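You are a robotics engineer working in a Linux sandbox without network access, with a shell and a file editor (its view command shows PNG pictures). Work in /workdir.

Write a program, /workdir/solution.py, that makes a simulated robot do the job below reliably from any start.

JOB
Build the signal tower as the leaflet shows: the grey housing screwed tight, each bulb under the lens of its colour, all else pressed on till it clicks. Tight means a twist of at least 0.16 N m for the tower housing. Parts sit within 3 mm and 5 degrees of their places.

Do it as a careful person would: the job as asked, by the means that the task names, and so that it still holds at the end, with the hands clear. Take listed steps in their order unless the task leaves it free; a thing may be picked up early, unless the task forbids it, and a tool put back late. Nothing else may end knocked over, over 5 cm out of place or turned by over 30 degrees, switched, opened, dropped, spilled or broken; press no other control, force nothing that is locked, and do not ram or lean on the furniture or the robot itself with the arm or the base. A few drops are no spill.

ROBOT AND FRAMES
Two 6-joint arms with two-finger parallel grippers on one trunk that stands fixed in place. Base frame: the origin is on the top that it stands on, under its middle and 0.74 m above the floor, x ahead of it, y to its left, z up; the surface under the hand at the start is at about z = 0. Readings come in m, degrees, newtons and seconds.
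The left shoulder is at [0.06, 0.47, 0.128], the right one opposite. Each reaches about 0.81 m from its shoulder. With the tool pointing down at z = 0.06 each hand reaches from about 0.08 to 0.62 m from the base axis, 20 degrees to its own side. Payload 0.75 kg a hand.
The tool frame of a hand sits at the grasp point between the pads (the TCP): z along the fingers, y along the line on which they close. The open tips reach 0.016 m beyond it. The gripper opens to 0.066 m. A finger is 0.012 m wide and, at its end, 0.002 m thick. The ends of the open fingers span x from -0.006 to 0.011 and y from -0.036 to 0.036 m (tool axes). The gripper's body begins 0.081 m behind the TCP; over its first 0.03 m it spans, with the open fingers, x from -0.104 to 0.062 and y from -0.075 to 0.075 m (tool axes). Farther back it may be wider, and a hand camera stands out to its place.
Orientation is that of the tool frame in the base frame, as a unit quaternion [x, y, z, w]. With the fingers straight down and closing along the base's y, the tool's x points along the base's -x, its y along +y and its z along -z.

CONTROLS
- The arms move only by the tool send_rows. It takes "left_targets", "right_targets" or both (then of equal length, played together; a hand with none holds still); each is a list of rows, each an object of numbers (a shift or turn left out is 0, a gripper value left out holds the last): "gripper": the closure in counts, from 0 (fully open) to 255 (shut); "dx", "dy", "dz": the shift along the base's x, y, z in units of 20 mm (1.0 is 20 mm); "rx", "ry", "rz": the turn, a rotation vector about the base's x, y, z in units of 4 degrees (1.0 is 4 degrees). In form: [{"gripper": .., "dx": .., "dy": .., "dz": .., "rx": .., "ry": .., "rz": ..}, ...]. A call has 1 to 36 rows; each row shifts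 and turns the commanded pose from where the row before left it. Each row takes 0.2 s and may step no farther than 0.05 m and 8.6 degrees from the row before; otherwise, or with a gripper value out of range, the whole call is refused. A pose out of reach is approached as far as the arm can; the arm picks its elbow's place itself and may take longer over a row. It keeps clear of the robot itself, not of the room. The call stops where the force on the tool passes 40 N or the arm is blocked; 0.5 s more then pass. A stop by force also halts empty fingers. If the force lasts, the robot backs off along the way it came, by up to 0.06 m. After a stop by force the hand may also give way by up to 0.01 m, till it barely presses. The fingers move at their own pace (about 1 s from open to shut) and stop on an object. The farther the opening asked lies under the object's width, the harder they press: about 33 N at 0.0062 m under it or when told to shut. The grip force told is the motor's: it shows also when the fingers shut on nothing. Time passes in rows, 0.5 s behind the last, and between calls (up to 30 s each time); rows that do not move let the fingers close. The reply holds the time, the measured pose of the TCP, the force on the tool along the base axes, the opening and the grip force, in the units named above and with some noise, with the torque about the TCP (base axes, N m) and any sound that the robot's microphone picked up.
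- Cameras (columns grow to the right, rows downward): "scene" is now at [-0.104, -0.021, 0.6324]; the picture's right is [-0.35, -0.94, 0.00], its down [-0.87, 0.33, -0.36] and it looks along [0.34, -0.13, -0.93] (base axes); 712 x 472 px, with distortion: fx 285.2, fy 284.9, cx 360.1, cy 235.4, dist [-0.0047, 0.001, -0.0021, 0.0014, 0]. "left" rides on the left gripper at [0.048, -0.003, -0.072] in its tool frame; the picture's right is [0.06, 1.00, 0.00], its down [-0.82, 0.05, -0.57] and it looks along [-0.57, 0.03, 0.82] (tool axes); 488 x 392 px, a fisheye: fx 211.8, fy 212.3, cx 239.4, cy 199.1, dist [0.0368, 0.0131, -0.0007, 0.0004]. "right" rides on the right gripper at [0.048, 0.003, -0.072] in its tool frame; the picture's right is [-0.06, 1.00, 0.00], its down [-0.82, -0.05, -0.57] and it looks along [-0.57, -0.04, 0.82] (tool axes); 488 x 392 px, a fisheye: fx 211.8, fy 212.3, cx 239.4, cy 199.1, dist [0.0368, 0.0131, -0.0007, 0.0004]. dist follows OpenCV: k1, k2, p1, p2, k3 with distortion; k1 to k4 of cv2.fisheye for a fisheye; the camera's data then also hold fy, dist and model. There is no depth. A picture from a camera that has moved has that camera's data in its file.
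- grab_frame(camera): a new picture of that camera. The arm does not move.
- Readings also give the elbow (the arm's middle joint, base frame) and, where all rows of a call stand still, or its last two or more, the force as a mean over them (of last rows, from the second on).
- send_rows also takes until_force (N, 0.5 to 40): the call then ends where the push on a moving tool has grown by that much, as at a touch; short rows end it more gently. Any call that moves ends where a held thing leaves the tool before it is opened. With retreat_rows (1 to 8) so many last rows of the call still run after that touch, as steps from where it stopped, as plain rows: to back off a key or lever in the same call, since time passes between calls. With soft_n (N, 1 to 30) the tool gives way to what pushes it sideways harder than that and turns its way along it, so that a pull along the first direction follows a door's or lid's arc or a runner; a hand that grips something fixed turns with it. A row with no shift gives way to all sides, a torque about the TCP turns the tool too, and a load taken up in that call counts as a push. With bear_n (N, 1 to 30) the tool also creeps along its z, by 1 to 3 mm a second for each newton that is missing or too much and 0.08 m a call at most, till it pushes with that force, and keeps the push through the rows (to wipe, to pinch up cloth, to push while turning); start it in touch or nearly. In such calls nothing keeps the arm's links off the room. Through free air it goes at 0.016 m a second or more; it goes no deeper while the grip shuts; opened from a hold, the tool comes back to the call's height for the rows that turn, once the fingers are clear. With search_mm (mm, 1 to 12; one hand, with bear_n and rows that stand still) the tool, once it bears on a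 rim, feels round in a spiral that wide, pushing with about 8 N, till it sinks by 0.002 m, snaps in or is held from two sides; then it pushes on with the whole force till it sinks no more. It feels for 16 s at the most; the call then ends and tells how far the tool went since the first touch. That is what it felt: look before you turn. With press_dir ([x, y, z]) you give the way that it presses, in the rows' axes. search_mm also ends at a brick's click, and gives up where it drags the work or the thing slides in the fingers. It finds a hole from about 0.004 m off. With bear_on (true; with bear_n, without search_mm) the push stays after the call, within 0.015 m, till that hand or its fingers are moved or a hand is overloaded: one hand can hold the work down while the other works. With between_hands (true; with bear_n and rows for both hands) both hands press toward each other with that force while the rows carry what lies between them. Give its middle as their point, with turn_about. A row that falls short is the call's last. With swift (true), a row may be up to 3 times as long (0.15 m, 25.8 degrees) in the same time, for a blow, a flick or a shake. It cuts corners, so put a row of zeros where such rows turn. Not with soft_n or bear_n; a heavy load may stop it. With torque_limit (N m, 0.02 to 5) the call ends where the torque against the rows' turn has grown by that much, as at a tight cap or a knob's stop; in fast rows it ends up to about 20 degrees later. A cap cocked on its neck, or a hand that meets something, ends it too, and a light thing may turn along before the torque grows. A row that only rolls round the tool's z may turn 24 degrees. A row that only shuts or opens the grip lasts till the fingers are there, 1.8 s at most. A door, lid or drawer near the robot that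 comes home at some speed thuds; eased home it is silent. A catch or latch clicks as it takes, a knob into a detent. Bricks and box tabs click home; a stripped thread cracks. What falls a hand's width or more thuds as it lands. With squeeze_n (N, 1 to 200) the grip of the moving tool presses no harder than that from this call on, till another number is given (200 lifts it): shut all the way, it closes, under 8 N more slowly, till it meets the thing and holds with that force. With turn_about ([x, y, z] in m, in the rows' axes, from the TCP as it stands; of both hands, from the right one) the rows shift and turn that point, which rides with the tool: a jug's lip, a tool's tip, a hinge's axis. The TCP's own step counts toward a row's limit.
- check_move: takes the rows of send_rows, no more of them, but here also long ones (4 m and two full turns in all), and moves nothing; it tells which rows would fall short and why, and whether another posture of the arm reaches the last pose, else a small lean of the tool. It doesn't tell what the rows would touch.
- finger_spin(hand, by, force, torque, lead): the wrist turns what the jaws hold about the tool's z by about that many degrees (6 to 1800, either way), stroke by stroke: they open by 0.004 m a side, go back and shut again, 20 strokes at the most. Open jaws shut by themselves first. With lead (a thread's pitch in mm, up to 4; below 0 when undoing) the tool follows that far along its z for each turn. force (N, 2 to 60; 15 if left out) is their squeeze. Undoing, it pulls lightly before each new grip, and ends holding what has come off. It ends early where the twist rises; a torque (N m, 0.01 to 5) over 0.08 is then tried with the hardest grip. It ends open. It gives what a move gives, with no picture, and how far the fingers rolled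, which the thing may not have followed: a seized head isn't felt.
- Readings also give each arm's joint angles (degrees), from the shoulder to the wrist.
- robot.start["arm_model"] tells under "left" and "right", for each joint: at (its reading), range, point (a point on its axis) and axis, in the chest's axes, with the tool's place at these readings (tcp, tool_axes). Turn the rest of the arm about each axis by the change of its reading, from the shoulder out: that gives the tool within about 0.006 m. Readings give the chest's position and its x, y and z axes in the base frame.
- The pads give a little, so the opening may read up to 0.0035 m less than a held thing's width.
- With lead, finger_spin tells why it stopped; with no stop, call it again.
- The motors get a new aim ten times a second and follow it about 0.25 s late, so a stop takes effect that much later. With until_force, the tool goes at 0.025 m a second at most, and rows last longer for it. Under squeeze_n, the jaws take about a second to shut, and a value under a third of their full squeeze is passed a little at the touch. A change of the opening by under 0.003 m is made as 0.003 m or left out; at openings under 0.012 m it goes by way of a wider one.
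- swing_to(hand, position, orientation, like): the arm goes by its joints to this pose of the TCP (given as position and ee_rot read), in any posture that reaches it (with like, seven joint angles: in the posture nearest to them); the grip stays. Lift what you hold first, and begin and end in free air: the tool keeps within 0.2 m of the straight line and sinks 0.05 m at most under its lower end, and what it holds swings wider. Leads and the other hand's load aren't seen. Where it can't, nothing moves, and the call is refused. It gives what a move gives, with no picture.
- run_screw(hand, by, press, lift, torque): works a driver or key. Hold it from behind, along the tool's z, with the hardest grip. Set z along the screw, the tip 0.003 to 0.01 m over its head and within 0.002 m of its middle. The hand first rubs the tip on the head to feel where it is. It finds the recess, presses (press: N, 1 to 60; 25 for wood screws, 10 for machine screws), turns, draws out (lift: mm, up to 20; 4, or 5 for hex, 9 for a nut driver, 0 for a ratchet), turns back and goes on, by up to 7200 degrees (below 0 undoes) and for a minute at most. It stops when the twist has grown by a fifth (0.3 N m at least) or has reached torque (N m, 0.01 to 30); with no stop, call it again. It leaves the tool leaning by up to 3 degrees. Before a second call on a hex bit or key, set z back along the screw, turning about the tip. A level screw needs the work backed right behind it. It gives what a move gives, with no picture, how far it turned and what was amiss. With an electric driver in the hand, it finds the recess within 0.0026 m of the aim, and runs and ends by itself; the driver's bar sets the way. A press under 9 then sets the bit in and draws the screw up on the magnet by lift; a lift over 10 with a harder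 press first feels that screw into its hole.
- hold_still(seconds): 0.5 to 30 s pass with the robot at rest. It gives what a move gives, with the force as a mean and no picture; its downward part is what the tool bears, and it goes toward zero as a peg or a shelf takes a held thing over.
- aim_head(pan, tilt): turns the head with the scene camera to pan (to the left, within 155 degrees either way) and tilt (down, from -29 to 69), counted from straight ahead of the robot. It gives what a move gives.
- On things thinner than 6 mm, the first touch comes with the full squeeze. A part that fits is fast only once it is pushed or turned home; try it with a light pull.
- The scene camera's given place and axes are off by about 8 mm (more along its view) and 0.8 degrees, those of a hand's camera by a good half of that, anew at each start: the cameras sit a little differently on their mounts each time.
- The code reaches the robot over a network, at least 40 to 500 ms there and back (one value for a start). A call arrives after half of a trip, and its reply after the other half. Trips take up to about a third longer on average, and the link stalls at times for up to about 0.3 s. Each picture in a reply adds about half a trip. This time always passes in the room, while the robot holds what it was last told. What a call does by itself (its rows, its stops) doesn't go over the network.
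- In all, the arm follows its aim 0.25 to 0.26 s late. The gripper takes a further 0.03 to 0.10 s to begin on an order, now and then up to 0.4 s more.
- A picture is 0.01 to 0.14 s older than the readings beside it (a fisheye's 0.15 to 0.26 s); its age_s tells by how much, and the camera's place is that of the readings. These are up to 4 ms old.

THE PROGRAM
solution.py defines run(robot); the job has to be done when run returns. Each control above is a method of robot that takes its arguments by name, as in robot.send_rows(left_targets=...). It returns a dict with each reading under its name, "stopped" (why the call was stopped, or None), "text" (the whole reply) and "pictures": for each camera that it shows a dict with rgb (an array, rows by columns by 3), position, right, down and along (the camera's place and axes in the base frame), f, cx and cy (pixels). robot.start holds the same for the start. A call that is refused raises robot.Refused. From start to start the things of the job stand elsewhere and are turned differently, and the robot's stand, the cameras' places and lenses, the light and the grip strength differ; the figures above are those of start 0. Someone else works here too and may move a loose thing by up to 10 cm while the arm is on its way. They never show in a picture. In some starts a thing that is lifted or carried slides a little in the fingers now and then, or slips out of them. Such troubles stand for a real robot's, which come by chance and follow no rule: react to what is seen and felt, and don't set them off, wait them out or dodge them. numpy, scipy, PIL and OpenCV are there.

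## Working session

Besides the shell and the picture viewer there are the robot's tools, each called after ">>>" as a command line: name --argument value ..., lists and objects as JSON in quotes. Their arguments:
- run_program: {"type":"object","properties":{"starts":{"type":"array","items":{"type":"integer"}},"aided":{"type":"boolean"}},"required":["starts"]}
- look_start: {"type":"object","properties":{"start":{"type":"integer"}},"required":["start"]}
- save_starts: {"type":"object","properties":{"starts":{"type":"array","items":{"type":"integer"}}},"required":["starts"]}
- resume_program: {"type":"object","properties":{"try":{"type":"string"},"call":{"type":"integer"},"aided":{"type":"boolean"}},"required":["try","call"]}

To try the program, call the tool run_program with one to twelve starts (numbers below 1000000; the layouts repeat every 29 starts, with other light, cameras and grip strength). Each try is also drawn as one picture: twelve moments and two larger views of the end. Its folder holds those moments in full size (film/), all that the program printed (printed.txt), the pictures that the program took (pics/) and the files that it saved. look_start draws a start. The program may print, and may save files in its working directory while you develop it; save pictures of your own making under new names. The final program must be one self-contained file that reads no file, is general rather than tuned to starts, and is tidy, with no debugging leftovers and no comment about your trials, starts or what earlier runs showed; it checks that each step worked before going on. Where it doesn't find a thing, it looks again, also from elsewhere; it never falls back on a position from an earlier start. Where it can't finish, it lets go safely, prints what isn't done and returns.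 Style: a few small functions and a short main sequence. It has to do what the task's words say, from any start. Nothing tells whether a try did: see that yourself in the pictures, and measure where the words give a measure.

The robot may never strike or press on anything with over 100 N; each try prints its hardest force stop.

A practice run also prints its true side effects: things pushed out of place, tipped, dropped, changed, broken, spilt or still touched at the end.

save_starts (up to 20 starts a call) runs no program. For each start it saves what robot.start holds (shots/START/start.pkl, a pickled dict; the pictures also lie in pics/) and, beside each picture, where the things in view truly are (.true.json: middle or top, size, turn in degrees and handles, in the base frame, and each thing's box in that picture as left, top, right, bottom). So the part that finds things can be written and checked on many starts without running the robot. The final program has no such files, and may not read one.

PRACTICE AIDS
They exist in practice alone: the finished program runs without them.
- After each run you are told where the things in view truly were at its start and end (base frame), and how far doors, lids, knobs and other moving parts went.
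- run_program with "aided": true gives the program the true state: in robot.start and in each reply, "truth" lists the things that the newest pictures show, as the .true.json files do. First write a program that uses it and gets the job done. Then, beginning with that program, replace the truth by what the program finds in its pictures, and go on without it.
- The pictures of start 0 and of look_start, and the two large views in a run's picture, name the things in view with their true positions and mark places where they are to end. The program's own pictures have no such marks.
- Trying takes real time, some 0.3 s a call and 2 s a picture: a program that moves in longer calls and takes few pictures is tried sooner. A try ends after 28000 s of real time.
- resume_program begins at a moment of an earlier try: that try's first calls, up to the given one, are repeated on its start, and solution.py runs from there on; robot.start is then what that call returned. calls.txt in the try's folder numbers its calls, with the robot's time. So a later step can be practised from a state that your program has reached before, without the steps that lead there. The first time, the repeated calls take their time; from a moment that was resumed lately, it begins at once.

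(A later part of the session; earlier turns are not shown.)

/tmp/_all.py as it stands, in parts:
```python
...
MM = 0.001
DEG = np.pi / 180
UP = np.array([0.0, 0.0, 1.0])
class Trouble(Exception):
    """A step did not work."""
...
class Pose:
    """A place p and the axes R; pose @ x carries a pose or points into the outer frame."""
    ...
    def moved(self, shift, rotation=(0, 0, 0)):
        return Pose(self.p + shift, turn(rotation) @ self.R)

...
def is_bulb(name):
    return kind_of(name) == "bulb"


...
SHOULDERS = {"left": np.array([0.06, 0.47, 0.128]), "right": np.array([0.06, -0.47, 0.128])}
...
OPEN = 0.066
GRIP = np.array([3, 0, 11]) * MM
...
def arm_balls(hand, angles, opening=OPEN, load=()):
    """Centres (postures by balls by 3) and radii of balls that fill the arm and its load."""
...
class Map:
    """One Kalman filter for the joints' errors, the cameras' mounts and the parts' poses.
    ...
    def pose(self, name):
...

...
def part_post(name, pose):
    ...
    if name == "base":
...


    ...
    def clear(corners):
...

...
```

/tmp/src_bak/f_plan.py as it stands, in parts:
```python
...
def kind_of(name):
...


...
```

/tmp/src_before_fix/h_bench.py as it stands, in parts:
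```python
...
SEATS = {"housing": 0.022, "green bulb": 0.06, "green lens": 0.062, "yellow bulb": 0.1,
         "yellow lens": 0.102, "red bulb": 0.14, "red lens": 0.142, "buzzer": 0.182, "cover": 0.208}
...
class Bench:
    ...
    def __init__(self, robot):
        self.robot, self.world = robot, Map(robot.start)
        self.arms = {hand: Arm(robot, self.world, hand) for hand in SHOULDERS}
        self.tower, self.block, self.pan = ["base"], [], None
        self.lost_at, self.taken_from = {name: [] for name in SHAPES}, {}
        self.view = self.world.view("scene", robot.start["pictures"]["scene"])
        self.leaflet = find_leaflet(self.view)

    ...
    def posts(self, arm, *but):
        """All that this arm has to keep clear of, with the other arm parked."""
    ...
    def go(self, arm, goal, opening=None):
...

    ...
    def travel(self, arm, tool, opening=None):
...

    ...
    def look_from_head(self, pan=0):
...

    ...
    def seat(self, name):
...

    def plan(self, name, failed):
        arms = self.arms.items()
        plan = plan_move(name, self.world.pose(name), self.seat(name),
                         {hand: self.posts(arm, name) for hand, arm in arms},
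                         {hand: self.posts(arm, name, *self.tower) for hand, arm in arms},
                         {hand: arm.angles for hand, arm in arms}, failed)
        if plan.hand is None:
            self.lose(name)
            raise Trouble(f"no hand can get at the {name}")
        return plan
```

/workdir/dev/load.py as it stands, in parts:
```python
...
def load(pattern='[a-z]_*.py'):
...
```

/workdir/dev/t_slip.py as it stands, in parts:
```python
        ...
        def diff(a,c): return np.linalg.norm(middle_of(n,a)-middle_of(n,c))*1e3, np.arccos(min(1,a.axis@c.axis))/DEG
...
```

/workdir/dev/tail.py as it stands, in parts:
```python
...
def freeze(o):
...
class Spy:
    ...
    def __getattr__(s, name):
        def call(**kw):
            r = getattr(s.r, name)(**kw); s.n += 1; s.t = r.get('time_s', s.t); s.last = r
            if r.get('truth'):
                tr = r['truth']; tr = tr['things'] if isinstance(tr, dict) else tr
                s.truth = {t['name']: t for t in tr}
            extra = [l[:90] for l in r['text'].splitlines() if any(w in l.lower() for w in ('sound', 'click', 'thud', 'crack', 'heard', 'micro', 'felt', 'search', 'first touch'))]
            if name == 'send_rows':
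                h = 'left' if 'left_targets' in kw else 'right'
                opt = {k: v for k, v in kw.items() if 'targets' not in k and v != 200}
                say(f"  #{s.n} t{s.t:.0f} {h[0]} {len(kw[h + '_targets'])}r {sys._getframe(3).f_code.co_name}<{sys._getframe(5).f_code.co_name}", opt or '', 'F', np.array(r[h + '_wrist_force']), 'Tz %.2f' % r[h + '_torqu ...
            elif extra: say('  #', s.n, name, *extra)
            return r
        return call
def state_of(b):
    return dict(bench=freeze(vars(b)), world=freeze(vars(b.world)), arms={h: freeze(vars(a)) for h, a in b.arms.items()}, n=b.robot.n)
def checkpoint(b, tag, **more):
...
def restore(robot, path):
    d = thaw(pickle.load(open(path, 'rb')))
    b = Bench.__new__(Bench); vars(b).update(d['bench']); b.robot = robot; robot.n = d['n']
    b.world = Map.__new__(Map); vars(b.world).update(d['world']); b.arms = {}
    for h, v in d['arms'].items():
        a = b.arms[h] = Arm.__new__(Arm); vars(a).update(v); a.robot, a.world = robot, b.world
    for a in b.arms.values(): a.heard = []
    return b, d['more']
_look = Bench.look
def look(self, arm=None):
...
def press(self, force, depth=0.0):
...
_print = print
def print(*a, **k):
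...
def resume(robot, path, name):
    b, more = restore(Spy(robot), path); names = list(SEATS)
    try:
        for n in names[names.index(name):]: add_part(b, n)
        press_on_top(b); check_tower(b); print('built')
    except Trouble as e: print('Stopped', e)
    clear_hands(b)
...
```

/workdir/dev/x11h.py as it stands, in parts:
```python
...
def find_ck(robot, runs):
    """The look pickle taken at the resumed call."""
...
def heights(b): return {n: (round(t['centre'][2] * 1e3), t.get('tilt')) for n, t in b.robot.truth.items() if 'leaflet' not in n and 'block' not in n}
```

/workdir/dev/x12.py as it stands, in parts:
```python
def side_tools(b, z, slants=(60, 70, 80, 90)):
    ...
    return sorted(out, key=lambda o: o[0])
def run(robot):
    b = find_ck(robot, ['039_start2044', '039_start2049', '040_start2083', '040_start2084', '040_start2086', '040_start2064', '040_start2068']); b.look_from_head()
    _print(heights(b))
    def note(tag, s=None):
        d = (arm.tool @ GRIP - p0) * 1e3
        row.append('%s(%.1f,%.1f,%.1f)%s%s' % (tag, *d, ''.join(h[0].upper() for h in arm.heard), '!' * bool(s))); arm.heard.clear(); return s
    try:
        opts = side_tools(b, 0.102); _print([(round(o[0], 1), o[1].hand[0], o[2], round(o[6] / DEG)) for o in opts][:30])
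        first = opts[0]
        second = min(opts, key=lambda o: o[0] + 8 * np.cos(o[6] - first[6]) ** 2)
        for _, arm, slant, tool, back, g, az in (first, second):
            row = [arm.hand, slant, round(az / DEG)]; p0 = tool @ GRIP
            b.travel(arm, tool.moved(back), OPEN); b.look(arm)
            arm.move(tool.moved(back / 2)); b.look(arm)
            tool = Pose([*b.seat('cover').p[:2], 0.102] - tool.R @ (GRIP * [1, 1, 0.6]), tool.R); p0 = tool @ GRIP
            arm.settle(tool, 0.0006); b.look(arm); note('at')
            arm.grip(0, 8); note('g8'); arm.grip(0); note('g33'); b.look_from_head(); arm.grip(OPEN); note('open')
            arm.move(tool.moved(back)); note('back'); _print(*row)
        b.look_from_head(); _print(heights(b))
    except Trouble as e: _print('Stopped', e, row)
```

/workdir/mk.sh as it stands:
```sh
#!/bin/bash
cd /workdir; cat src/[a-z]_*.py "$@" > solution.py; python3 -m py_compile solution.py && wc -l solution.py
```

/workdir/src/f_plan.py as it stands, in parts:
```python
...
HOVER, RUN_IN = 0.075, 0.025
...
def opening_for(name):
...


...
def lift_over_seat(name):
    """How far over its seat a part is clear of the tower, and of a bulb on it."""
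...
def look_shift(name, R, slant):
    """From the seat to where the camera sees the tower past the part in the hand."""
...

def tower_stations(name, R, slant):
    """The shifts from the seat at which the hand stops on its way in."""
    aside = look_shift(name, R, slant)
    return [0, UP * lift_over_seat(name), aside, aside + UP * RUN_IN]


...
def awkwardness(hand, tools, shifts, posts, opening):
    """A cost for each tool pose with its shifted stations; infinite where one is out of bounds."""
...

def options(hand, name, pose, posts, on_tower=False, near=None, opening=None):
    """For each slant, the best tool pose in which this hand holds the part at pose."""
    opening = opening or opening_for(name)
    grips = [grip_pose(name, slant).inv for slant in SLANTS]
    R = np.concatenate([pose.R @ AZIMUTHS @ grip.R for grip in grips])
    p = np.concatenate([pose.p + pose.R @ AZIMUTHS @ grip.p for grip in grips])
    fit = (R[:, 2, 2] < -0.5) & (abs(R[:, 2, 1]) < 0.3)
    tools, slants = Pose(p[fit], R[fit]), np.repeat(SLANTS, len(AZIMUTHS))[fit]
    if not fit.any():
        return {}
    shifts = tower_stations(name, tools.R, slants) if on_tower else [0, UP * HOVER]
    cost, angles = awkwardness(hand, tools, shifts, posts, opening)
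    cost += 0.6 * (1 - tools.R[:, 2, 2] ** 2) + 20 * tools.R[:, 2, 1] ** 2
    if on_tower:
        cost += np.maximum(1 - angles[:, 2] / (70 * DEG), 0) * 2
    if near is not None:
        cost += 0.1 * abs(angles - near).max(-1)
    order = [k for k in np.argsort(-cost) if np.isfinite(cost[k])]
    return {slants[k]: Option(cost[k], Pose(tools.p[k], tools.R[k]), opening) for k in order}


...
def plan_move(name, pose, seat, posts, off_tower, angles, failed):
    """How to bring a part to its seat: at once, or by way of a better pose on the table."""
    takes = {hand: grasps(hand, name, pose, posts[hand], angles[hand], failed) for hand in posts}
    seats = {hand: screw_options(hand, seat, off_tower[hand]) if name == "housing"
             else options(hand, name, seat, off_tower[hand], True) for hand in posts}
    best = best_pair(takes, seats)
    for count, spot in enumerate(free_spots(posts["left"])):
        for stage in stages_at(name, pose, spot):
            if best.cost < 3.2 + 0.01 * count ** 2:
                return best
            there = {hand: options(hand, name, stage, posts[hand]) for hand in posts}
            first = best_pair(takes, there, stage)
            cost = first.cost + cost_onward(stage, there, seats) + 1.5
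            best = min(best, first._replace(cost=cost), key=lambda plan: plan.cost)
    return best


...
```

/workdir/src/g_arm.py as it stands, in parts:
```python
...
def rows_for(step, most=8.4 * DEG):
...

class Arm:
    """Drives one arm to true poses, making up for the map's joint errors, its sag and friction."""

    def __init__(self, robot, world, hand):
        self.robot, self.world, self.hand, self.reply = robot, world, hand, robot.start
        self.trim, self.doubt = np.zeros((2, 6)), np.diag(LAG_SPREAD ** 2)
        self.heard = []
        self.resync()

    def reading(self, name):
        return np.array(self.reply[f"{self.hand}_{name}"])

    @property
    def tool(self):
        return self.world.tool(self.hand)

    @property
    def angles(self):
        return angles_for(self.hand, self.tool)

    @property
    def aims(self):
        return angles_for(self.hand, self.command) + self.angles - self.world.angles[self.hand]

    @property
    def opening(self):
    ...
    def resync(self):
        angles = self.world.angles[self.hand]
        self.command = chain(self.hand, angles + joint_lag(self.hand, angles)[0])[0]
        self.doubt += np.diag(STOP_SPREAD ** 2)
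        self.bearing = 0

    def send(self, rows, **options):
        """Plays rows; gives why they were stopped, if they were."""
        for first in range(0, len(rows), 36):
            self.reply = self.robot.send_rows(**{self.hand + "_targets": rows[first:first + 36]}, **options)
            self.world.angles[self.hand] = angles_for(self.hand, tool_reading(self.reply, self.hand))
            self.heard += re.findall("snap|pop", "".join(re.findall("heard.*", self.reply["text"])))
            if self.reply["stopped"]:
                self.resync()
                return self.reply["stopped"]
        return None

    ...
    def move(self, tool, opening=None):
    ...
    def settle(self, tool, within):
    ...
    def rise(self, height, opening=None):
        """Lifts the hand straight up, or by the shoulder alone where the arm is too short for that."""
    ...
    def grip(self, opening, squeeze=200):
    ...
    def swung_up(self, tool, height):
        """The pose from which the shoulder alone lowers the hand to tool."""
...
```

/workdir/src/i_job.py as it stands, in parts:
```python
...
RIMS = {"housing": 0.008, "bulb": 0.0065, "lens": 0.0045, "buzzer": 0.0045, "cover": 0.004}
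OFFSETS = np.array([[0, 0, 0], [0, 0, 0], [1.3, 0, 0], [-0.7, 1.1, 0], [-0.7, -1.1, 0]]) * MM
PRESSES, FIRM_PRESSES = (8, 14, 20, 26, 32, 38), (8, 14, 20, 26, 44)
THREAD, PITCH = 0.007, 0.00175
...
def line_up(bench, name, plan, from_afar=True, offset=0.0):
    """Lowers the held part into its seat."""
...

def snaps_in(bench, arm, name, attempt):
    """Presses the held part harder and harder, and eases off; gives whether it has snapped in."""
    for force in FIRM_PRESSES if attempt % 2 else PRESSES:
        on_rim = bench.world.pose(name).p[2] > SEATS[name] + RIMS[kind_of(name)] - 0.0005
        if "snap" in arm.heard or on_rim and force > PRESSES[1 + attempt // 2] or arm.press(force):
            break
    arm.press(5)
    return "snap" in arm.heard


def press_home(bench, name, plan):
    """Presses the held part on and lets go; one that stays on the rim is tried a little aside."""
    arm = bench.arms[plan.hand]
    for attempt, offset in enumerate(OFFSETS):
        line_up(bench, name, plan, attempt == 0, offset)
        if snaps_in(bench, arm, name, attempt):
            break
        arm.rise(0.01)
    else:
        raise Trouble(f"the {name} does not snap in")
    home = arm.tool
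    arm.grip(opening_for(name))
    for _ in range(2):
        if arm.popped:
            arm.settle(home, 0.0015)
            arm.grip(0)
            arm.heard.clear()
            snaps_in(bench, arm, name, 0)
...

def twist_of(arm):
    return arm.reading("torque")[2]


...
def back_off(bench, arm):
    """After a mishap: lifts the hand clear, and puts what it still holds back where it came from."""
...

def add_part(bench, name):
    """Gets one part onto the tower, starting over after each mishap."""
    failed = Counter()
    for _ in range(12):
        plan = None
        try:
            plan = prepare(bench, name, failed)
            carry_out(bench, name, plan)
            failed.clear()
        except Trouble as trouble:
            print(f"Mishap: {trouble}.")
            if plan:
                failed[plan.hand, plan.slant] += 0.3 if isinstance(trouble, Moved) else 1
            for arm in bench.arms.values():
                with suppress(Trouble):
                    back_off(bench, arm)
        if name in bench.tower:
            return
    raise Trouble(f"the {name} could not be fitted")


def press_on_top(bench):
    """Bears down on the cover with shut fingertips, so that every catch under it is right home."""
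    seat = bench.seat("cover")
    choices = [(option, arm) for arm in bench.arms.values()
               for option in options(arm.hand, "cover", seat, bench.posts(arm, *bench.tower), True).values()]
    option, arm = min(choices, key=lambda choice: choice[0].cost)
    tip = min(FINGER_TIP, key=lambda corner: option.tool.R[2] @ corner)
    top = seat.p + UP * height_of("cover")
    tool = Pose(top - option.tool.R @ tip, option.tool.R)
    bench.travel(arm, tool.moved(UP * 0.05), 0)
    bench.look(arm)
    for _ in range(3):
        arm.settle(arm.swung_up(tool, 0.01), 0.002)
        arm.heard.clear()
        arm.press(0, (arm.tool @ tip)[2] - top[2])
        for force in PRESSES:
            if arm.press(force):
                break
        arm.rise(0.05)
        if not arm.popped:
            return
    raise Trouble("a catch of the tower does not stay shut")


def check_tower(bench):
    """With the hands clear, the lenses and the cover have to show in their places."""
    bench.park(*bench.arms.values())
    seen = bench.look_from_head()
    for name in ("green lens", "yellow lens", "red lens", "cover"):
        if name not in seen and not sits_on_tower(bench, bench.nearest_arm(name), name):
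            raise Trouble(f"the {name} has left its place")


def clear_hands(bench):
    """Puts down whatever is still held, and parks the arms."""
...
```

```bash
cd /workdir; for r in 043 044 045 046 047 048 049; do echo == $r $(ls -d runs/$r*); cut -c1-420 runs/$r*/printed.txt | head -14; done
```

```text
== 043 runs/043_start2044
seen {'tower housing': (45, 0), 'green bulb': (77, 0), 'green lens': (85, 0), 'yellow bulb': (117, 0), 'yellow lens': (125, 0), 'red bulb': (157, 0), 'red lens': (165, 0), 'tower buzzer': (198, 0), 'tower cover': (217, 0)}
pull 3 [ 2.4 -7.9  2.5] 3.0 []
pull 6 [ 0.1 -0.4 -7.1] 4.3 []
{'tower housing': (45, 0), 'green lens': (85, 0), 'yellow bulb': (117, 0), 'yellow lens': (177, 0), 'red lens': (217, 0), 'tower buzzer': (250, 0), 'tower cover': (269, 0)} []
== 044 runs/044_start2084
seen {'tower housing': (45, 0), 'green bulb': (77, 0), 'green lens': (85, 0), 'yellow bulb': (117, 0), 'yellow lens': (125, 0), 'red bulb': (157, 0), 'red lens': (165, 0), 'tower buzzer': (198, 0), 'tower cover': (217, 0)}
pull 3 [ 0.1 -1.6 -6.2] 0.1 []
pull 6 [ 0.1  0.  -7.3] 2.4 []
pull 9 [-0.1 -3.6 -4.2] 7.1 []
{'tower housing': (45, 0), 'green bulb': (77, 0), 'green lens': (140, 1), 'yellow lens': (180, 1), 'red lens': (220, 1), 'tower buzzer': (253, 1), 'tower cover': (272, 1)} []
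== 045 runs/045_start2044
0.3 [0.1, 0.3, 2.4, {'tower hou': 45, 'green len': 85, 'yellow le': 127, 'red lens': 167, 'tower buz': 200, 'tower cov': 219}, [], 'down', 1.3, 1.1, 1.0, 0.8, -0.2, -0.4] []
0.7 [1.6, {'tower hou': 45, 'green len': 85, 'yellow le': 126, 'red lens': 166, 'tower buz': 200, 'tower cov': 219}, [], 'down', 1.9, 0.9, 0.8, 0.6, -0.1, -0.2] []
1.2 [0.1, 0.4, 2.4, {'tower hou': 45, 'green len': 85, 'yellow le': 127, 'red lens': 167, 'tower buz': 200, 'tower cov': 219}, [], 'down', 2.2, 1.2, 1.1, 0.8, 0.1, 0.0] []
2 [0.0, 2.2, {'tower hou': 45, 'green len': 85, 'yellow le': 127, 'red lens': 167, 'tower buz': 200, 'tower cov': 219}, [], 'down', 2.4, 0.9, 0.7, 0.6, 0.1, 0.1] []
3 [1.5, 1.9, 2.7, 3.4, {'tower hou': 45, 'green len': 85, 'yellow le': 129, 'red lens': 169, 'tower buz': 202, 'tower cov': 221}, [], 'down', 3.5, 1.5, 0.6, 0.0, -0.3, -0.4] []
[]
== 046 runs/046_start2084
0.3 [0.1, 0.3, 0.6, {'tower hou': 45, 'green len': 85, 'yellow le': 125, 'red lens': 165, 'tower buz': 198, 'tower cov': 219}, [], 'down', 1.2] ['snap', 'snap', 'snap']
['snap', 'snap', 'snap']
== 047 runs/047_start2044
[]
0:0.2 -1:0.4 -2:2.2 [85,127,167,200,219] 2:1.4 5:1.3 8:1.1 14:0.9 20:0.1 26:-0.1 5:-0.3 [85,125,165,198,217]
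0:-0.2 -1:1.7 [85,127,167,200,219] 2:1.9 5:0.9 8:0.8 14:0.6 20:-0.1 26:-0.2 5:-0.1 [85,125,165,198,217]
0:-0.0 -1:0.9 -2:2.0 -3:3.0 -4:4.6 [85,130,170,203,222] 2:4.1 5:1.1 8:0.9 14:0.4 20:-0.2 26:-0.2 5:-0.1 [85,125,165,198,217]
0:-0.0 -1:1.4 -2:1.7 -3:2.7 -4:3.8 -5:5.3 -6:7.4 [85,132,172,205,225] 2:5.5 5:2.5 8:0.9 14:0.4 20:0.2 26:0.1 5:0.3 [85,126,165,199,218]
0:1.4 [85,126,166,199,219] 2:1.3 5:1.2 8:1.0 14:0.4 20:0.3 26:0.1 5:0.5 [85,126,165,199,218]
[]
== 048 runs/048_start2084
[]
0:-0.0 -1:0.3 -2:1.9 [87,127,167,200,219] 2:1.0 5:0.9 8:0.8 14:-0.4 20:-0.4S 26:-0.5 5:-0.3 [85,125,165,198,217]
0:-0.2 -1:-0.2 -2:-0.2 -3:0.1P -4:4.3P [85,125,165,198,221] 2:3.1 5:0.9 8:0.7 14:-0.5S 20:-0.6S 26:-0.7 5:-0.8P [85,125,165,198,217]
0:-0.7 -1:-0.4 -2:1.6 -3:2.0 -4:2.5 -5:3.6 [89,129,169,202,221] 2:1.0 5:0.5 8:0.3 14:-0.1 20:-0.8 26:-0.9 5:-1.0 [85,125,165,198,217]
0:-0.9 -1:-0.6 -2:1.0 -3:1.4 -4:1.6 -5:3.5 -6:5.8 -8:9.4 [95,135,175,208,227] 2:4.9 5:0.1 8:-0.1 14:-0.3 20:-1.3 26:-1.4S 5:-1.5P [85,125,165,198,217]
0:-1.3 -1:0.0 -2:0.4 -3:0.6 -4:1.0 -5:4.2 [92,132,172,205,224] 2:3.4 5:3.4 8:3.4 14:3.3 20:3.3 26:2.7 5:2.8 [90,130,170,203,222]
['pop']
== 049 runs/049_start2064
[]
0:-0.0 -1:-0.0 -2:0.1 -3:-0.0 -4:0.1 -5:0.1 -6:0.1 -8:0.1 -10:10.6P [85,125,165,198,228] 2:6.8 5:3.9 8:1.6PP 14:0.8S 20:-0.2S 26:-0.3 5:-0.2 [85,125,165,198,217]
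0:-0.2 -1:2.4 [87,127,167,200,219] 2:1.9 5:0.8 8:0.6 14:0.6 20:0.4 26:-0.3 5:-0.2 [85,125,165,198,217]
0:-0.1 -1:2.1 -2:2.5 -3:3.6 [89,129,169,202,221] 2:2.1 5:1.0 8:0.8 14:0.7 20:0.5 26:-0.5 5:-0.3 [85,125,165,198,217]
0:-0.1 -1:2.2 -2:2.4 -3:3.8 -4:4.7 -5:5.8 -6:6.9 [92,132,172,206,225] 2:3.5 5:0.5 8:0.4 14:0.3 20:0.1 26:-0.4 5:-0.3 [85,125,165,198,217]
0:-0.3 -1:1.5 [87,127,167,200,219] 2:0.7 5:0.5 8:0.4 14:0.4 20:0.2 26:-0.8 5:-0.7 [85,125,165,198,217]
[]
```

View /workdir/runs/054_start2044/film.png

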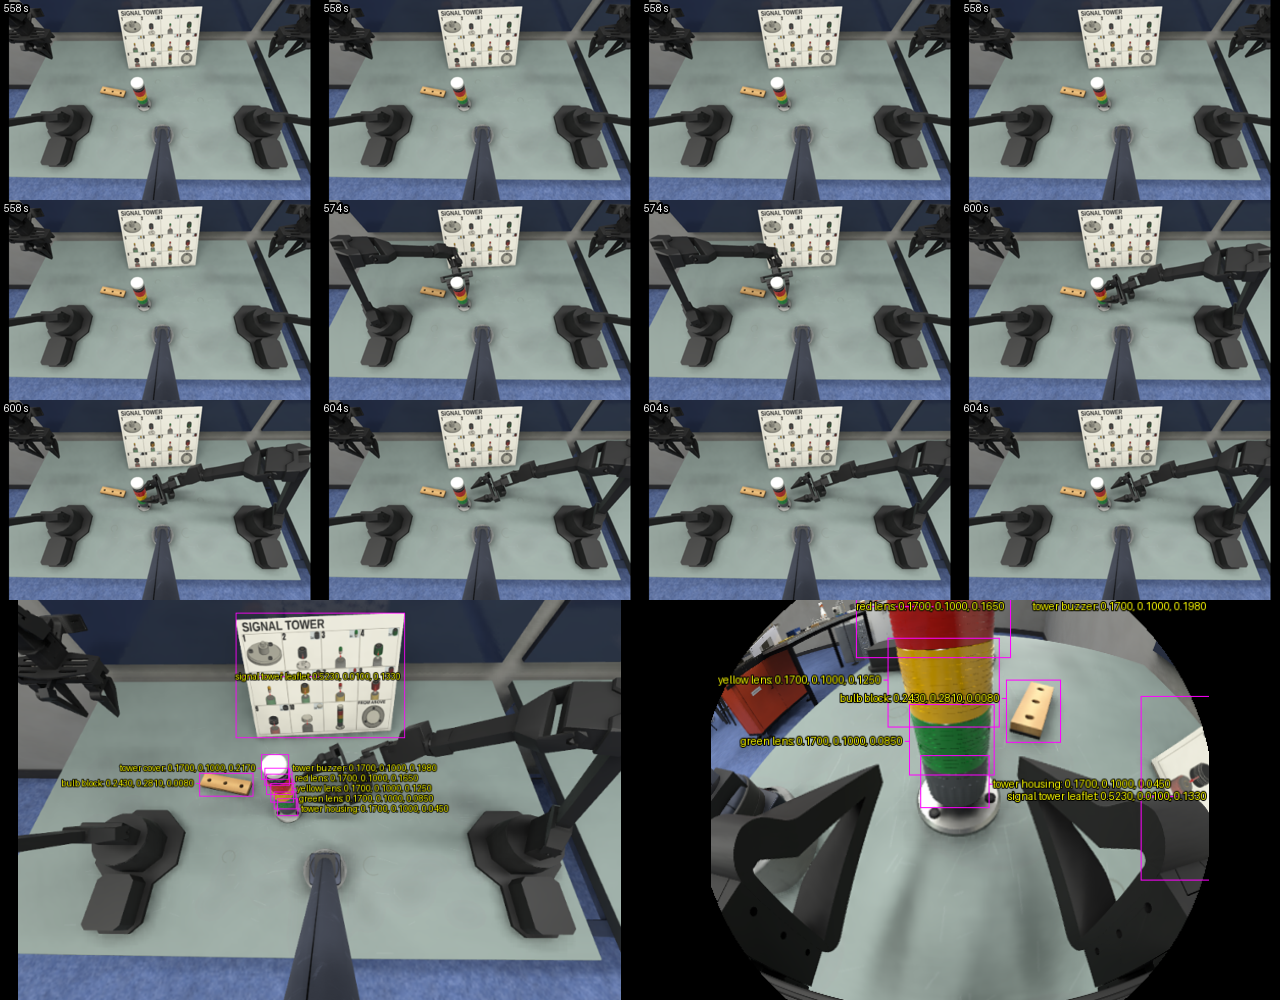

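```bash
cd /workdir; python3 - <<'E'
s=open('dev/x12.py').read()
open('dev/x12h.py','w').write(s[:s.index('def run(robot)')])
E
cat > dev/x13.py <<'E'
Z = 0.122
def run(robot):
    b = find_ck(robot, ['039_start2044', '039_start2049', '040_start2083', '040_start2084', '040_start2086', '040_start2064', '040_start2068']); b.look_from_head()
    def note(tag, s=None):
        d = (arm.tool @ GRIP - p0) * 1e3
        row.append('%s(%.1f,%.1f,%.1f)%s%s' % (tag, *d, ''.join(h[0].upper() for h in arm.heard), '!' * bool(s))); h = list(arm.heard); arm.heard.clear(); return s or h
    try:
        _, arm, slant, tool, back, g, az = side_tools(b, Z)[0]
        row = [arm.hand, slant, round(az / DEG)]
        b.travel(arm, tool.moved(back), OPEN); b.look(arm)
        arm.move(tool.moved(back / 2)); b.look(arm)
        tool = Pose([*b.seat('cover').p[:2], Z] - tool.R @ GRIP, tool.R); p0 = tool @ GRIP
        arm.settle(tool, 0.0006); b.look(arm); note('at')
        arm.grip(0); note('g33'); done = False
        for lift in (0, 0.002, 0.004, 0.012, 0.025):
            if lift: arm.move(arm.swung_up(tool, lift)); note('up'); b.look_from_head(); row.append(heights(b).get('yellow lens')); note('d', arm.press(0, (arm.tool @ GRIP)[2] - Z))
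            for f in (8, 14, 20, 26, 32):
                if done := note(f, arm.press(f)): break
            note(5, arm.press(5)); _print(*row); row = []
            if done: break
        arm.grip(OPEN); note('open')
        arm.move(tool.moved(back)); note('back'); _print(*row)
        b.look_from_head(); _print(heights(b))
    except Trouble as e: _print('Stopped', e, row)
E
./mk.sh dev/tail.py dev/x11h.py dev/x12h.py dev/x13.py
```

```text
2056 solution.py
```

>>> resume_program --try "039_start2044" --call 344 --aided true

```text
start 2044: the program ran to its end; ended at 580 s after 16 calls; force stops 0; side effects: none; picture: runs/055_start2044/film.png
truly, at the start (base frame, m): tower housing middle [0.355, 0.201, 0.023], turned 133.0 degrees; green bulb middle [0.157, 0.165, 0.008], turned -61.0 degrees; green lens middle [0.306, -0.144, 0.023], turned 50.0 degrees; yellow bulb middle [0.274, 0.255, 0.008], turned -54.0 degrees; yellow lens middle [0.297, 0.087, 0.023], turned -77.0 degrees; red bulb middle [0.364, 0.285, 0.008], turned -61.0 degrees; red lens middle [0.236, -0.005, 0.023], turned 117.0 degrees; tower buzzer middle [0.135, 0.275, 0.016], turned -150.0 degrees; tower cover middle [0.197, -0.287, 0.009], turned 147.0 degrees; signal tower leaflet middle [0.523, 0.01, 0.133], turned -87.0 degrees; bulb block middle [0.244, 0.281, 0.008], turned -101.0 degrees
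truly, at the end (base frame, m): tower housing middle [0.17, 0.1, 0.045], turned -149.0 degrees; green lens middle [0.17, 0.1, 0.085], turned 20.0 degrees; yellow lens middle [0.17, 0.1, 0.125], turned -108.0 degrees; red lens middle [0.17, 0.1, 0.165], turned 98.0 degrees; tower buzzer middle [0.17, 0.1, 0.198], turned -68.0 degrees; tower cover middle [0.17, 0.1, 0.217], turned 26.0 degrees; bulb block middle [0.243, 0.281, 0.008], turned -102.0 degrees; signal tower leaflet middle [0.523, 0.01, 0.133], turned -87.0 degrees
left 60 -165 at(-0.5,0.0,-0.1) g33(-0.5,0.1,-0.1) 8(-0.5,0.1,-0.1) 14(-0.5,0.3,-0.1)S 5(-0.5,0.2,-0.1)
open(-0.6,0.3,-0.1) back(57.4,14.9,-0.4)
{'tower housing': (45, 0), 'green lens': (85, 0), 'yellow lens': (125, 0), 'red lens': (165, 0), 'tower buzzer': (198, 0), 'tower cover': (217, 0)}
```

```bash
cd /workdir; cp -r src dev/src_before_tally; python3 - <<'E'
import re
def sub(path, old, new, count=1):
    s = open(path).read(); assert s.count(old) >= 1, (path, old); 
    if count == 1: assert s.count(old) == 1, (path, old, s.count(old))
    open(path, 'w').write(s.replace(old, new))
g = 'src/g_arm.py'
sub(g, '''class Arm:
    """Drives''', '''class Listener:
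    """Stands in for the robot, and keeps count of the catches that are heard to shut and to open."""

    def __init__(self, robot):
        self.robot, self.start, self.Refused = robot, robot.start, robot.Refused
        self.catches = [0]

    def __getattr__(self, control):
        def call(**arguments):
            reply = getattr(self.robot, control)(**arguments)
            for sound in re.findall("snap|pop", "".join(re.findall("heard.*", reply["text"]))):
                self.catches.append(self.catches[-1] + (1 if sound == "snap" else -1))
            return reply
        return call

    def listen(self):
        """Starts afresh from the present count."""
        del self.catches[:-1]

    @property
    def snapped(self):
        return any(np.diff(self.catches) > 0)

    @property
    def gained(self):
        """Whether at some time more catches were shut than at first."""
        return max(self.catches) > self.catches[0]


class Arm:
    """Drives''')
sub(g, '''        self.heard = []
''', '')
sub(g, '''    @property
    def popped(self):
        """Whether the last sound was that of a catch letting go."""
        return self.heard[-1:] == ["pop"]

''', '')
sub(g, '''        self.bearing = 0

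    def send''', '''        self.bearing, self.strained = 0, False

    def send''')
sub(g, '''            self.heard += re.findall("snap|pop", "".join(re.findall("heard.*", self.reply["text"])))
            if self.reply["stopped"]:
                self.resync()
                return self.reply["stopped"]
''', '''            self.strained |= np.linalg.norm(self.reading("wrist_force")) > 34
            if self.reply["stopped"] or "out of reach" in self.reply["text"]:
                self.resync()
                return self.reply["stopped"] or f"the {self.hand} arm does not reach so far"
''')
open(g, 'a').write('''
    def ease_off(self):
        """Near its limit of force the robot may give way unasked; a touch finds the command again."""
        if self.strained:
            self.command = self.command.moved(UP * -0.01)
            self.send(rows_for(np.r_[UP * -0.01, 0, 0, 0]), until_force=1)
        self.press(5)
''')

h = 'src/h_bench.py'
sub(h, '''        self.robot, self.world = robot, Map(robot.start)
        self.arms = {hand: Arm(robot, self.world, hand) for hand in SHOULDERS}''', '''        self.robot, self.world = Listener(robot), Map(robot.start)
        self.arms = {hand: Arm(self.robot, self.world, hand) for hand in SHOULDERS}''')
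sub(h, '''    def plan(self, name, failed):''', '''    def open_catches(self):
        """Every part of the tower but the base and the housing has a catch."""
        return len(self.tower[2:]) - self.robot.catches[-1]

    def plan(self, name, failed):''')

f = 'src/f_plan.py'
sub(f, '''def tower_stations(name, R, slant):
    """The shifts from the seat at which the hand stops on its way in."""
    aside = look_shift(name, R, slant)
    return [0, UP * lift_over_seat(name), aside, aside + UP * RUN_IN]
''', '''def table_stations(name, R, slant):
    """The shifts from its last pose at which the hand stops on its way to a part on the table."""
    return [0, UP * HOVER]


def tower_stations(name, R, slant):
    """The same for bringing a part to its seat."""
    aside = look_shift(name, R, slant)
    return [0, UP * lift_over_seat(name), aside, aside + UP * RUN_IN]


def side_stations(name, R, slant):
    """The same for taking hold of a part in the tower, along the fingers."""
    return [-back * R[..., 2] for back in (0, HOVER / 2, HOVER)]
''')
sub(f, 'def options(hand, name, pose, posts, on_tower=False, near=None, opening=None):', 'def options(hand, name, pose, posts, stations=table_stations, near=None, opening=None):')
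sub(f, '''    shifts = tower_stations(name, tools.R, slants) if on_tower else [0, UP * HOVER]
    cost, angles = awkwardness(hand, tools, shifts, posts, opening)''', '''    cost, angles = awkwardness(hand, tools, stations(name, tools.R, slants), posts, opening)''')
sub(f, '    if on_tower:\n', '    if stations is not table_stations:\n')
sub(f, 'options(hand, name, seat, off_tower[hand], True)', 'options(hand, name, seat, off_tower[hand], tower_stations)')

j = 'src/i_job.py'
sub(j, 'PRESSES, FIRM_PRESSES = (8, 14, 20, 26, 32, 38), (8, 14, 20, 26, 44)', 'PRESSES, FIRM_PRESSES = (8, 14, 20, 26, 32, 38), (8, 14, 20, 26, 44)')
sub(j, '    arm.heard.clear()\n    arm.press(0, bench', '    bench.robot.listen()\n    arm.press(0, bench')
s = open(j).read()
a, b = s.index('def snaps_in'), s.index('def twist_of')
s = s[:a] + '''def snaps_in(bench, arm, name, attempt):
    """Presses the held part harder and harder, and eases off; gives whether it has snapped in.

    After a pop, a snap may be that of the sprung catch, so the pressing goes on."""
    def on_rim():
        return bench.world.pose(name).p[2] > SEATS[name] + RIMS[kind_of(name)] - 0.0005

    for force in FIRM_PRESSES if attempt % 2 else PRESSES:
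        if bench.robot.gained or on_rim() and force > PRESSES[1 + attempt // 2] or arm.press(force):
            break
    arm.ease_off()
    return bench.robot.gained or bench.robot.snapped and not on_rim()


def press_home(bench, name, plan):
    """Presses the held part on and lets go; one that stays on the rim is tried a little aside."""
    arm = bench.arms[plan.hand]
    for attempt, offset in enumerate(OFFSETS):
        line_up(bench, name, plan, attempt == 0, offset)
        if snaps_in(bench, arm, name, attempt):
            arm.grip(opening_for(name))
            return
        arm.rise(0.01)
    raise Trouble(f"the {name} does not snap in")


''' + s[b:]
a, b = s.index('def press_on_top'), s.index('def check_tower')
s = s[:a] + '''def press_again(bench, name, forces):
    """Takes hold of a part in the tower, from the side if others are on it, and presses it down."""
    def place():
        return Pose([*bench.world.pose(name).p[:2], SEATS[name]])

    covered = name != bench.tower[-1]
    choices = [(option.cost + 5 * (covered and abs(slant) < 45), option.tool, arm) for arm in bench.arms.values()
               for slant, option in options(arm.hand, name, place(), bench.posts(arm, name), side_stations).items()]
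    if not choices:
        raise Trouble(f"no hand can get at the {name}")
    _, tool, arm = min(choices, key=lambda choice: choice[0])
    grasp, (_, near, far) = place().inv @ tool, side_stations(name, tool.R, 0)
    bench.travel(arm, tool.moved(far), opening_for(name))
    for shift, within in ((near, 0.002), (0, 0.001), (0, 0.0006)):
        bench.look(arm)
        arm.settle((place() @ grasp).moved(shift), within)
    bench.robot.listen()
    arm.grip(0)
    for force in forces:
        if bench.robot.gained or arm.press(force):
            break
    arm.ease_off()
    arm.grip(opening_for(name))
    arm.move(arm.tool.moved(far))


def shut_catches(bench):
    """A side load may spring a catch lower down; only a push on its own part shuts it for sure."""
    names = [name for name in bench.tower[2:] if not is_bulb(name) or name == bench.tower[-1]]
    for forces, name in itertools.product((PRESSES[:4], FIRM_PRESSES), names):
        if bench.open_catches() > 0:
            print(f"A catch is open: pressing the {name} again.")
            try:
                press_again(bench, name, forces)
            except Trouble as trouble:
                recover(bench, trouble)


''' + s[b:]
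s = s.replace('''def add_part(bench, name):''', '''def recover(bench, trouble):
    print(f"Mishap: {trouble}.")
    for arm in bench.arms.values():
        with suppress(Trouble):
            back_off(bench, arm)


def add_part(bench, name):''')
s = s.replace('''            print(f"Mishap: {trouble}.")
            if plan:
                failed[plan.hand, plan.slant] += 0.3 if isinstance(trouble, Moved) else 1
            for arm in bench.arms.values():
                with suppress(Trouble):
                    back_off(bench, arm)
''', '''            if plan:
                failed[plan.hand, plan.slant] += 0.3 if isinstance(trouble, Moved) else 1
            recover(bench, trouble)
''')
s = s.replace('''            add_part(bench, name)
        press_on_top(bench)
''', '''            add_part(bench, name)
            shut_catches(bench)
''')
s = s.replace('''            raise Trouble(f"the {name} has left its place")
''', '''            raise Trouble(f"the {name} has left its place")
    if bench.open_catches() > 0:
        raise Trouble("a catch of the tower does not stay shut")
''')
s = s.replace('''have to show in their places."""''', '''have to show in their places, all latched."""''')
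open(j, 'w').write(s)

t = 'dev/tail.py'
sub(t, '{sys._getframe(3).f_code.co_name}<{sys._getframe(5).f_code.co_name}', '{sys._getframe(4).f_code.co_name}<{sys._getframe(6).f_code.co_name}')
sub(t, "arms={h: freeze(vars(a)) for h, a in b.arms.items()}, n=b.robot.n)", "arms={h: freeze(vars(a)) for h, a in b.arms.items()}, n=b.robot.n, catches=list(b.robot.catches))")
sub(t, "b.robot = robot; robot.n = d['n']", "robot.n = d['n']; b.robot = robot = Listener(robot); robot.catches = d.get('catches', [0])")
sub(t, "    for a in b.arms.values(): a.heard = []\n", "    for a in b.arms.values(): a.strained = getattr(a, 'strained', False)\n")
sub(t, "def state_of(b):", "for _k in ('n', 't', 'truth', 'last'): setattr(Listener, _k, property(lambda s, k=_k: getattr(s.robot, k)))\ndef state_of(b):")
sub(t, '''        for n in names[names.index(name):]: add_part(b, n)
        press_on_top(b); check_tower(b); print('built')''', '''        for n in names[names.index(name):]: add_part(b, n); shut_catches(b)
        check_tower(b); print('built')''')
E
grep -n "heard\|popped\|press_on_top\|True)" src/*.py | head -20; cat dev/t_plan.py; grep -n "out of reach" -r runs/04[0-2]*/calls.txt runs/04[0-2]*/out.txt | head -3
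```

```text
src/a_base.py:33:    return v / (np.linalg.norm(v, axis=-1, keepdims=True) + 1e-12)
src/b_vision.py:22:    grey = np.mean(rgb, axis=-1, keepdims=True)
src/b_vision.py:44:        image += overexposed * (image.max(-1, keepdims=True) - image)
src/b_vision.py:218:    weights = edges.contrast - 0.75 * edges.contrast.mean(1, keepdims=True)
src/b_vision.py:219:    weights /= (weights * edges.contrast).sum(1, keepdims=True)
src/b_vision.py:221:    return np.where(np.linalg.norm(edges.contrast, axis=1, keepdims=True) < 0.25, abs(strength), strength)
src/b_vision.py:227:    hues = unit(signals - signals.mean(1, keepdims=True))
src/d_map.py:169:            return outline(view, name, self.pose(name), spacing=3, held=True)[0]
src/d_map.py:232:            edges = outline(view, name, tool @ trial, held=True)[0]
src/g_arm.py:36:    """Stands in for the robot, and keeps count of the catches that are heard to shut and to open."""
src/g_arm.py:45:            for sound in re.findall("snap|pop", "".join(re.findall("heard.*", reply["text"]))):
import sys; sys.path.insert(0,'dev'); from load import *
import numpy as np,time,os
g=load('[a-f]_*.py'); globals().update(g)
ORDER=["green lens","yellow lens","red lens","housing","buzzer","cover","base","green bulb","yellow bulb","red bulb"]
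def tname(n): return 'tower '+n if n in('housing','buzzer','cover') else n
def layout(s):
    st=pickle.load(open(f'shots/{s}/start.pkl','rb')); m=Map(st); v=m.view('scene',st['pictures']['scene']); T={}
    for c in ('left','right','scene'): T.update({t['name']:t for t in json.load(open(f'shots/{s}/pics/000_{c}.true.json'))['things']})
    L=find_leaflet(v); found=[]
    for n in ORDER:
        sc,p=hunt(v,n,found,L)
        if sc>0.6: found.append((n,p))
    F=dict(found); off=np.median([T[tname(n)]['centre'][:2]-middle_of(n,p)[:2] for n,p in found if tname(n) in T],axis=0)
    P={'base':standing(F['base'].p[:2]+off)}
    for n in ORDER:
        if tname(n) in T:
            t=T[tname(n)]
            P[n]=lying(n,t['centre'],bearing(F[n].axis) if n in F else 0) if is_bulb(n) else standing(t['centre'])
    t=T.get('signal tower leaflet'); fixed=robot_posts()+[[b[0]+off[0],b[1]+off[1],*b[2:]] for b in find_block(v)[0]]
    if t:
        a=(t['yaw']+90)*DEG; back=np.array([np.cos(a),np.sin(a)]); fixed+=leaflet_posts(Leaflet(np.array(t['centre'][:2])-back*0.096,np.array([-back[1],back[0]]),back,0.21))
    return {n:(p.p,p.R) for n,p in P.items()},fixed
if not os.path.exists('dev/layouts.pkl'): pickle.dump([layout(s) for s in range(29)],open('dev/layouts.pkl','wb'))
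LAY=pickle.load(open('dev/layouts.pkl','rb'))
SEATS={"housing":22,"green bulb":60.3,"green lens":62,"yellow bulb":100.3,"yellow lens":102,"red bulb":140.3,"red lens":142,"buzzer":182,"cover":208}
PARK=np.array([0,-25,110,0,95,0])*DEG
for s in eval(sys.argv[1]):
    P,fixed=LAY[s]; P={n:Pose(*v) for n,v in P.items()}; tower=['base']; out=[]; t0=time.time()
    P['base']=P['base'].moved(np.array(eval(os.environ.get('OFF','[0,0,0]')))*MM)
    for n,z in SEATS.items():
        seat=Pose([*P['base'].p[:2],z*MM])
        for k in range(3):
            if n not in P: out.append(n+' ?'); break
            posts=np.array(fixed+[part_post(a,p) for a,p in P.items() if a!=n]); off=np.array(fixed+[part_post(a,p) for a,p in P.items() if a!=n and a not in tower])
            pl=plan_move(n,P[n],seat,{h:posts for h in SHOULDERS},{h:off for h in SHOULDERS},{h:PARK for h in SHOULDERS},{})
            if not np.isfinite(pl.cost): out.append('**%s FAIL**'%n); break
            out.append('%s%d%s%s%s'%(pl.hand[0],pl.slant,'T'*int(pl.opening<opening_for(n)),'(%.0f)'%pl.cost if pl.cost>3.2 and not pl.stage else '','>' if pl.stage else ''))
            if not pl.stage: break
            P[n]=pl.stage
        P[n]=seat; tower.append(n)
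    print(s,np.round(P['base'].p[:2],2),' '.join(out).replace('> ','>'),'%.0fs'%(time.time()-t0))
```

```bash
cd /workdir; cat > dev/t_side.py <<'E'
import sys; sys.path.insert(0,'dev'); from load import *
import numpy as np,time,os
g=load('[a-f]_*.py'); globals().update(g)
LAY=pickle.load(open('dev/layouts.pkl','rb'))
SEATS={"housing":22,"green bulb":60.3,"green lens":62,"yellow bulb":100.3,"yellow lens":102,"red bulb":140.3,"red lens":142,"buzzer":182,"cover":208}
PARK=np.array([0,-25,110,0,95,0])*DEG
def parked(h):
    c,r=arm_balls(h,PARK); return [[x,y,q,z-q,z+q] for (x,y,z),q in zip(c[0],r)]
for s in range(29):
    P,fixed=LAY[s]; P={n:Pose(*v) for n,v in P.items()}; tower=['base']; worst={}
    for n,z in SEATS.items():
        P[n]=Pose([*P['base'].p[:2],z*MM]); tower.append(n)
        for m in [a for a in tower[2:] if not is_bulb(a) or a==n]:
            ch=[(o.cost+5*(m!=n and abs(sl)<45),h[0],sl) for h in SHOULDERS for sl,o in options(h,m,P[m],np.array(fixed+parked('left' if h=='right' else 'right')+[part_post(a,p) for a,p in P.items() if a!=m]),side_stations).items()]
            b=min(ch,default=(99,'',0)); worst[m]=max(worst.get(m,(0,)),b)
    print(s,np.round(P['base'].p[:2],2),' '.join('%s%d(%.1f)'%(w[1],w[2],w[0]) for w in worst.values()))
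E
python3 dev/t_side.py; sed -i "s/'first touch'))\]/'first touch', 'out of reach'))]/" dev/tail.py
```

```text
0 [ 0.17 -0.05] r0(1.6) r58(2.8) r0(1.6) r58(2.8) r0(1.6) r45(2.7) l-45(2.7) r-15(1.9)
1 [0.27 0.  ] l-15(1.6) l58(2.8) l-15(1.6) r-45(2.8) l-15(1.6) l45(2.7) r-45(2.7) l-30(2.0)
2 [0.12 0.1 ] l0(1.6) l58(2.8) l0(1.6) r-45(2.8) l0(1.6) l45(2.7) r-45(2.7) l0(1.9)
3 [ 0.27 -0.  ] r-15(1.6) r58(2.8) r-15(1.6) l-45(2.8) r-15(1.6) r45(2.7) l-45(2.7) r-30(2.0)
4 [0.22 0.05] l0(1.6) l58(2.8) l0(1.6) r-45(2.8) l0(1.6) l45(2.7) r-45(2.6) l-15(1.9)
5 [0.17 0.1 ] l0(1.6) l58(2.8) l0(1.6) r-45(2.8) l0(1.6) l45(2.7) r-45(2.7) l0(1.9)
6 [0.22 0.15] l0(1.6) l58(2.8) l0(1.6) r-45(2.7) l0(1.6) r-45(2.6) l-45(2.7) l0(1.9)
7 [0.27 0.  ] l-15(1.6) l58(2.8) l-15(1.6) r-45(2.8) l-15(1.6) l45(2.7) r-45(2.7) l-30(2.0)
8 [ 0.07 -0.05] r0(1.6) r58(2.8) r0(1.6) r58(2.8) r0(1.6) r45(2.7) l-45(2.7) r-15(1.9)
9 [ 0.22 -0.05] r0(1.6) r58(2.8) r0(1.6) l-45(2.8) r0(1.6) r45(2.7) l-45(2.6) r-15(1.9)
10 [ 0.27 -0.  ] r-15(1.6) r58(2.8) r-15(1.6) l-45(2.8) r-15(1.6) r45(2.7) l-45(2.7) r-30(2.0)
11 [0.22 0.05] l0(1.6) l58(2.8) l0(1.6) r-45(2.8) l0(1.6) l45(2.7) r-45(2.6) l-15(1.9)
12 [0.17 0.05] l0(1.6) l58(2.8) l0(1.6) l58(2.8) l0(1.6) l45(2.7) r-45(2.7) l-15(1.9)
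13 [0.22 0.15] l0(1.6) l58(2.8) l0(1.6) r-45(2.7) l0(1.6) r-45(2.7) r-52(2.7) l0(1.9)
14 [0.17 0.1 ] l0(1.6) l58(2.8) l0(1.6) r-45(2.8) l0(1.6) l45(2.7) r-45(2.7) l0(1.9)
15 [0.12 0.05] l0(1.6) l58(2.8) l0(1.6) r-45(2.8) l0(1.6) l45(2.7) r-45(2.7) l-15(1.9)
16 [ 0.17 -0.  ] r0(1.6) r58(2.8) r0(1.6) r58(2.8) r-15(1.6) r45(2.7) l-45(2.7) r-15(1.9)
17 [0.22 0.05] l0(1.6) l58(2.8) l0(1.6) r-45(2.8) l0(1.6) l45(2.7) r-45(2.6) l-15(1.9)
18 [0.22 0.15] l0(1.6) l58(2.8) l0(1.6) r-45(2.7) l0(1.6) r-45(2.6) l-45(2.7) l0(1.9)
19 [0.27 0.1 ] l0(1.6) l58(2.8) l0(1.6) r-45(2.8) l0(1.6) r-45(2.7) r-45(2.7) l-15(1.9)
20 [ 0.17 -0.1 ] r0(1.6) r58(2.8) r0(1.6) l-45(2.8) r0(1.6) l-45(2.7) l-45(2.7) r0(1.9)
21 [0.17 0.01] l0(1.6) l58(2.8) l0(1.6) l58(2.8) l-15(1.6) l45(2.7) r-45(2.7) l-15(1.9)
22 [0.17 0.15] l0(1.6) l58(2.8) l0(1.6) r-45(2.7) l0(1.6) r-45(2.7) l-45(2.7) l0(1.9)
23 [0.27 0.1 ] l0(1.6) l58(2.8) l0(1.6) r-45(2.8) l0(1.6) r-45(2.7) r-45(2.7) l-15(1.9)
24 [0.27 0.1 ] l0(1.6) l58(2.8) l0(1.6) r-45(2.8) l0(1.6) r-45(2.7) r-45(2.7) l-15(1.9)
25 [0.17 0.1 ] l0(1.6) l58(2.8) l0(1.6) r-45(2.8) l0(1.6) l45(2.7) r-45(2.7) l0(1.9)
26 [0.12 0.1 ] l0(1.6) l58(2.8) l0(1.6) r-45(2.8) l0(1.6) l45(2.7) r-45(2.7) l0(1.9)
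27 [0.12 0.05] l0(1.6) l58(2.8) l0(1.6) r-45(2.8) l0(1.6) l45(2.7) r-45(2.7) l-15(1.9)
28 [0.27 0.1 ] l0(1.6) l58(2.8) l0(1.6) r-45(2.8) l0(1.6) r-45(2.7) r-45(2.7) l-15(1.9)
```

```bash
cd /workdir; cat > dev/x14.py <<'E'
def run(robot):
    b = find_ck(robot, ['039_start2044', '039_start2049', '040_start2083', '040_start2084', '040_start2086', '040_start2064', '040_start2068']); b.robot.catches = [7]
    shut_catches(b); _print('open', b.open_catches()); check_tower(b); _print(heights(b))
E
./mk.sh dev/tail.py dev/x11h.py dev/x14.py
```

```text
2080 solution.py
```

>>> resume_program --try "039_start2044" --call 344 --aided true

```text
start 2044: the program ran to its end; ended at 609 s after 36 calls; force stops 0; side effects: none; picture: runs/056_start2044/film.png
truly, at the start (base frame, m): tower housing middle [0.355, 0.201, 0.023], turned 133.0 degrees; green bulb middle [0.157, 0.165, 0.008], turned -61.0 degrees; green lens middle [0.306, -0.144, 0.023], turned 50.0 degrees; yellow bulb middle [0.274, 0.255, 0.008], turned -54.0 degrees; yellow lens middle [0.297, 0.087, 0.023], turned -77.0 degrees; red bulb middle [0.364, 0.285, 0.008], turned -61.0 degrees; red lens middle [0.236, -0.005, 0.023], turned 117.0 degrees; tower buzzer middle [0.135, 0.275, 0.016], turned -150.0 degrees; tower cover middle [0.197, -0.287, 0.009], turned 147.0 degrees; signal tower leaflet middle [0.523, 0.01, 0.133], turned -87.0 degrees; bulb block middle [0.244, 0.281, 0.008], turned -101.0 degrees
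truly, at the end (base frame, m): tower housing middle [0.17, 0.1, 0.045], turned -149.0 degrees; green lens middle [0.17, 0.1, 0.085], turned 20.0 degrees; yellow lens middle [0.17, 0.1, 0.125], turned -108.0 degrees; red lens middle [0.17, 0.1, 0.165], turned 98.0 degrees; tower buzzer middle [0.17, 0.1, 0.198], turned -69.0 degrees; tower cover middle [0.17, 0.1, 0.217], turned 26.0 degrees; bulb block middle [0.243, 0.281, 0.008], turned -102.0 degrees
A catch is open: pressing the green lens again.
A catch is open: pressing the yellow lens again.
open 0
{'tower housing': (45, 0), 'green lens': (85, 0), 'yellow lens': (125, 0), 'red lens': (165, 0), 'tower buzzer': (198, 0), 'tower cover': (217, 0)}
```

>>> resume_program --try "040_start2084" --call 343 --aided true

```text
start 2084: the program ran to its end; ended at 629 s after 20 calls; force stops 0; side effects: none; picture: runs/057_start2084/film.png
truly, at the start (base frame, m): tower housing middle [0.308, -0.066, 0.023], turned 74.0 degrees; green bulb middle [0.256, 0.298, 0.008], turned 94.0 degrees; green lens middle [0.285, 0.013, 0.023], turned -7.0 degrees; yellow bulb middle [0.319, 0.306, 0.008], turned -7.0 degrees; yellow lens middle [0.297, 0.502, 0.023], turned 70.0 degrees; red bulb middle [0.225, 0.199, 0.008], turned -135.0 degrees; red lens middle [0.304, 0.118, 0.023], turned 131.0 degrees; tower buzzer middle [0.327, 0.377, 0.016], turned -172.0 degrees; tower cover middle [0.124, -0.191, 0.009], turned 64.0 degrees; signal tower leaflet middle [0.507, 0.02, 0.133], turned -87.0 degrees; bulb block middle [0.19, 0.315, 0.008], turned -90.0 degrees
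truly, at the end (base frame, m): tower housing middle [0.17, 0.1, 0.045], turned 59.0 degrees; green lens middle [0.17, 0.1, 0.085], turned -22.0 degrees; yellow lens middle [0.17, 0.1, 0.125], turned -17.0 degrees; red lens middle [0.17, 0.1, 0.165], turned 96.0 degrees; tower buzzer middle [0.17, 0.1, 0.198], turned 135.0 degrees; tower cover middle [0.17, 0.1, 0.217], turned 47.0 degrees; bulb block middle [0.19, 0.315, 0.008], turned -90.0 degrees
A catch is open: pressing the green lens again.
open 0
{'tower housing': (45, 0), 'green lens': (85, 0), 'yellow lens': (125, 0), 'red lens': (165, 0), 'tower buzzer': (198, 0), 'tower cover': (217, 0)}
```

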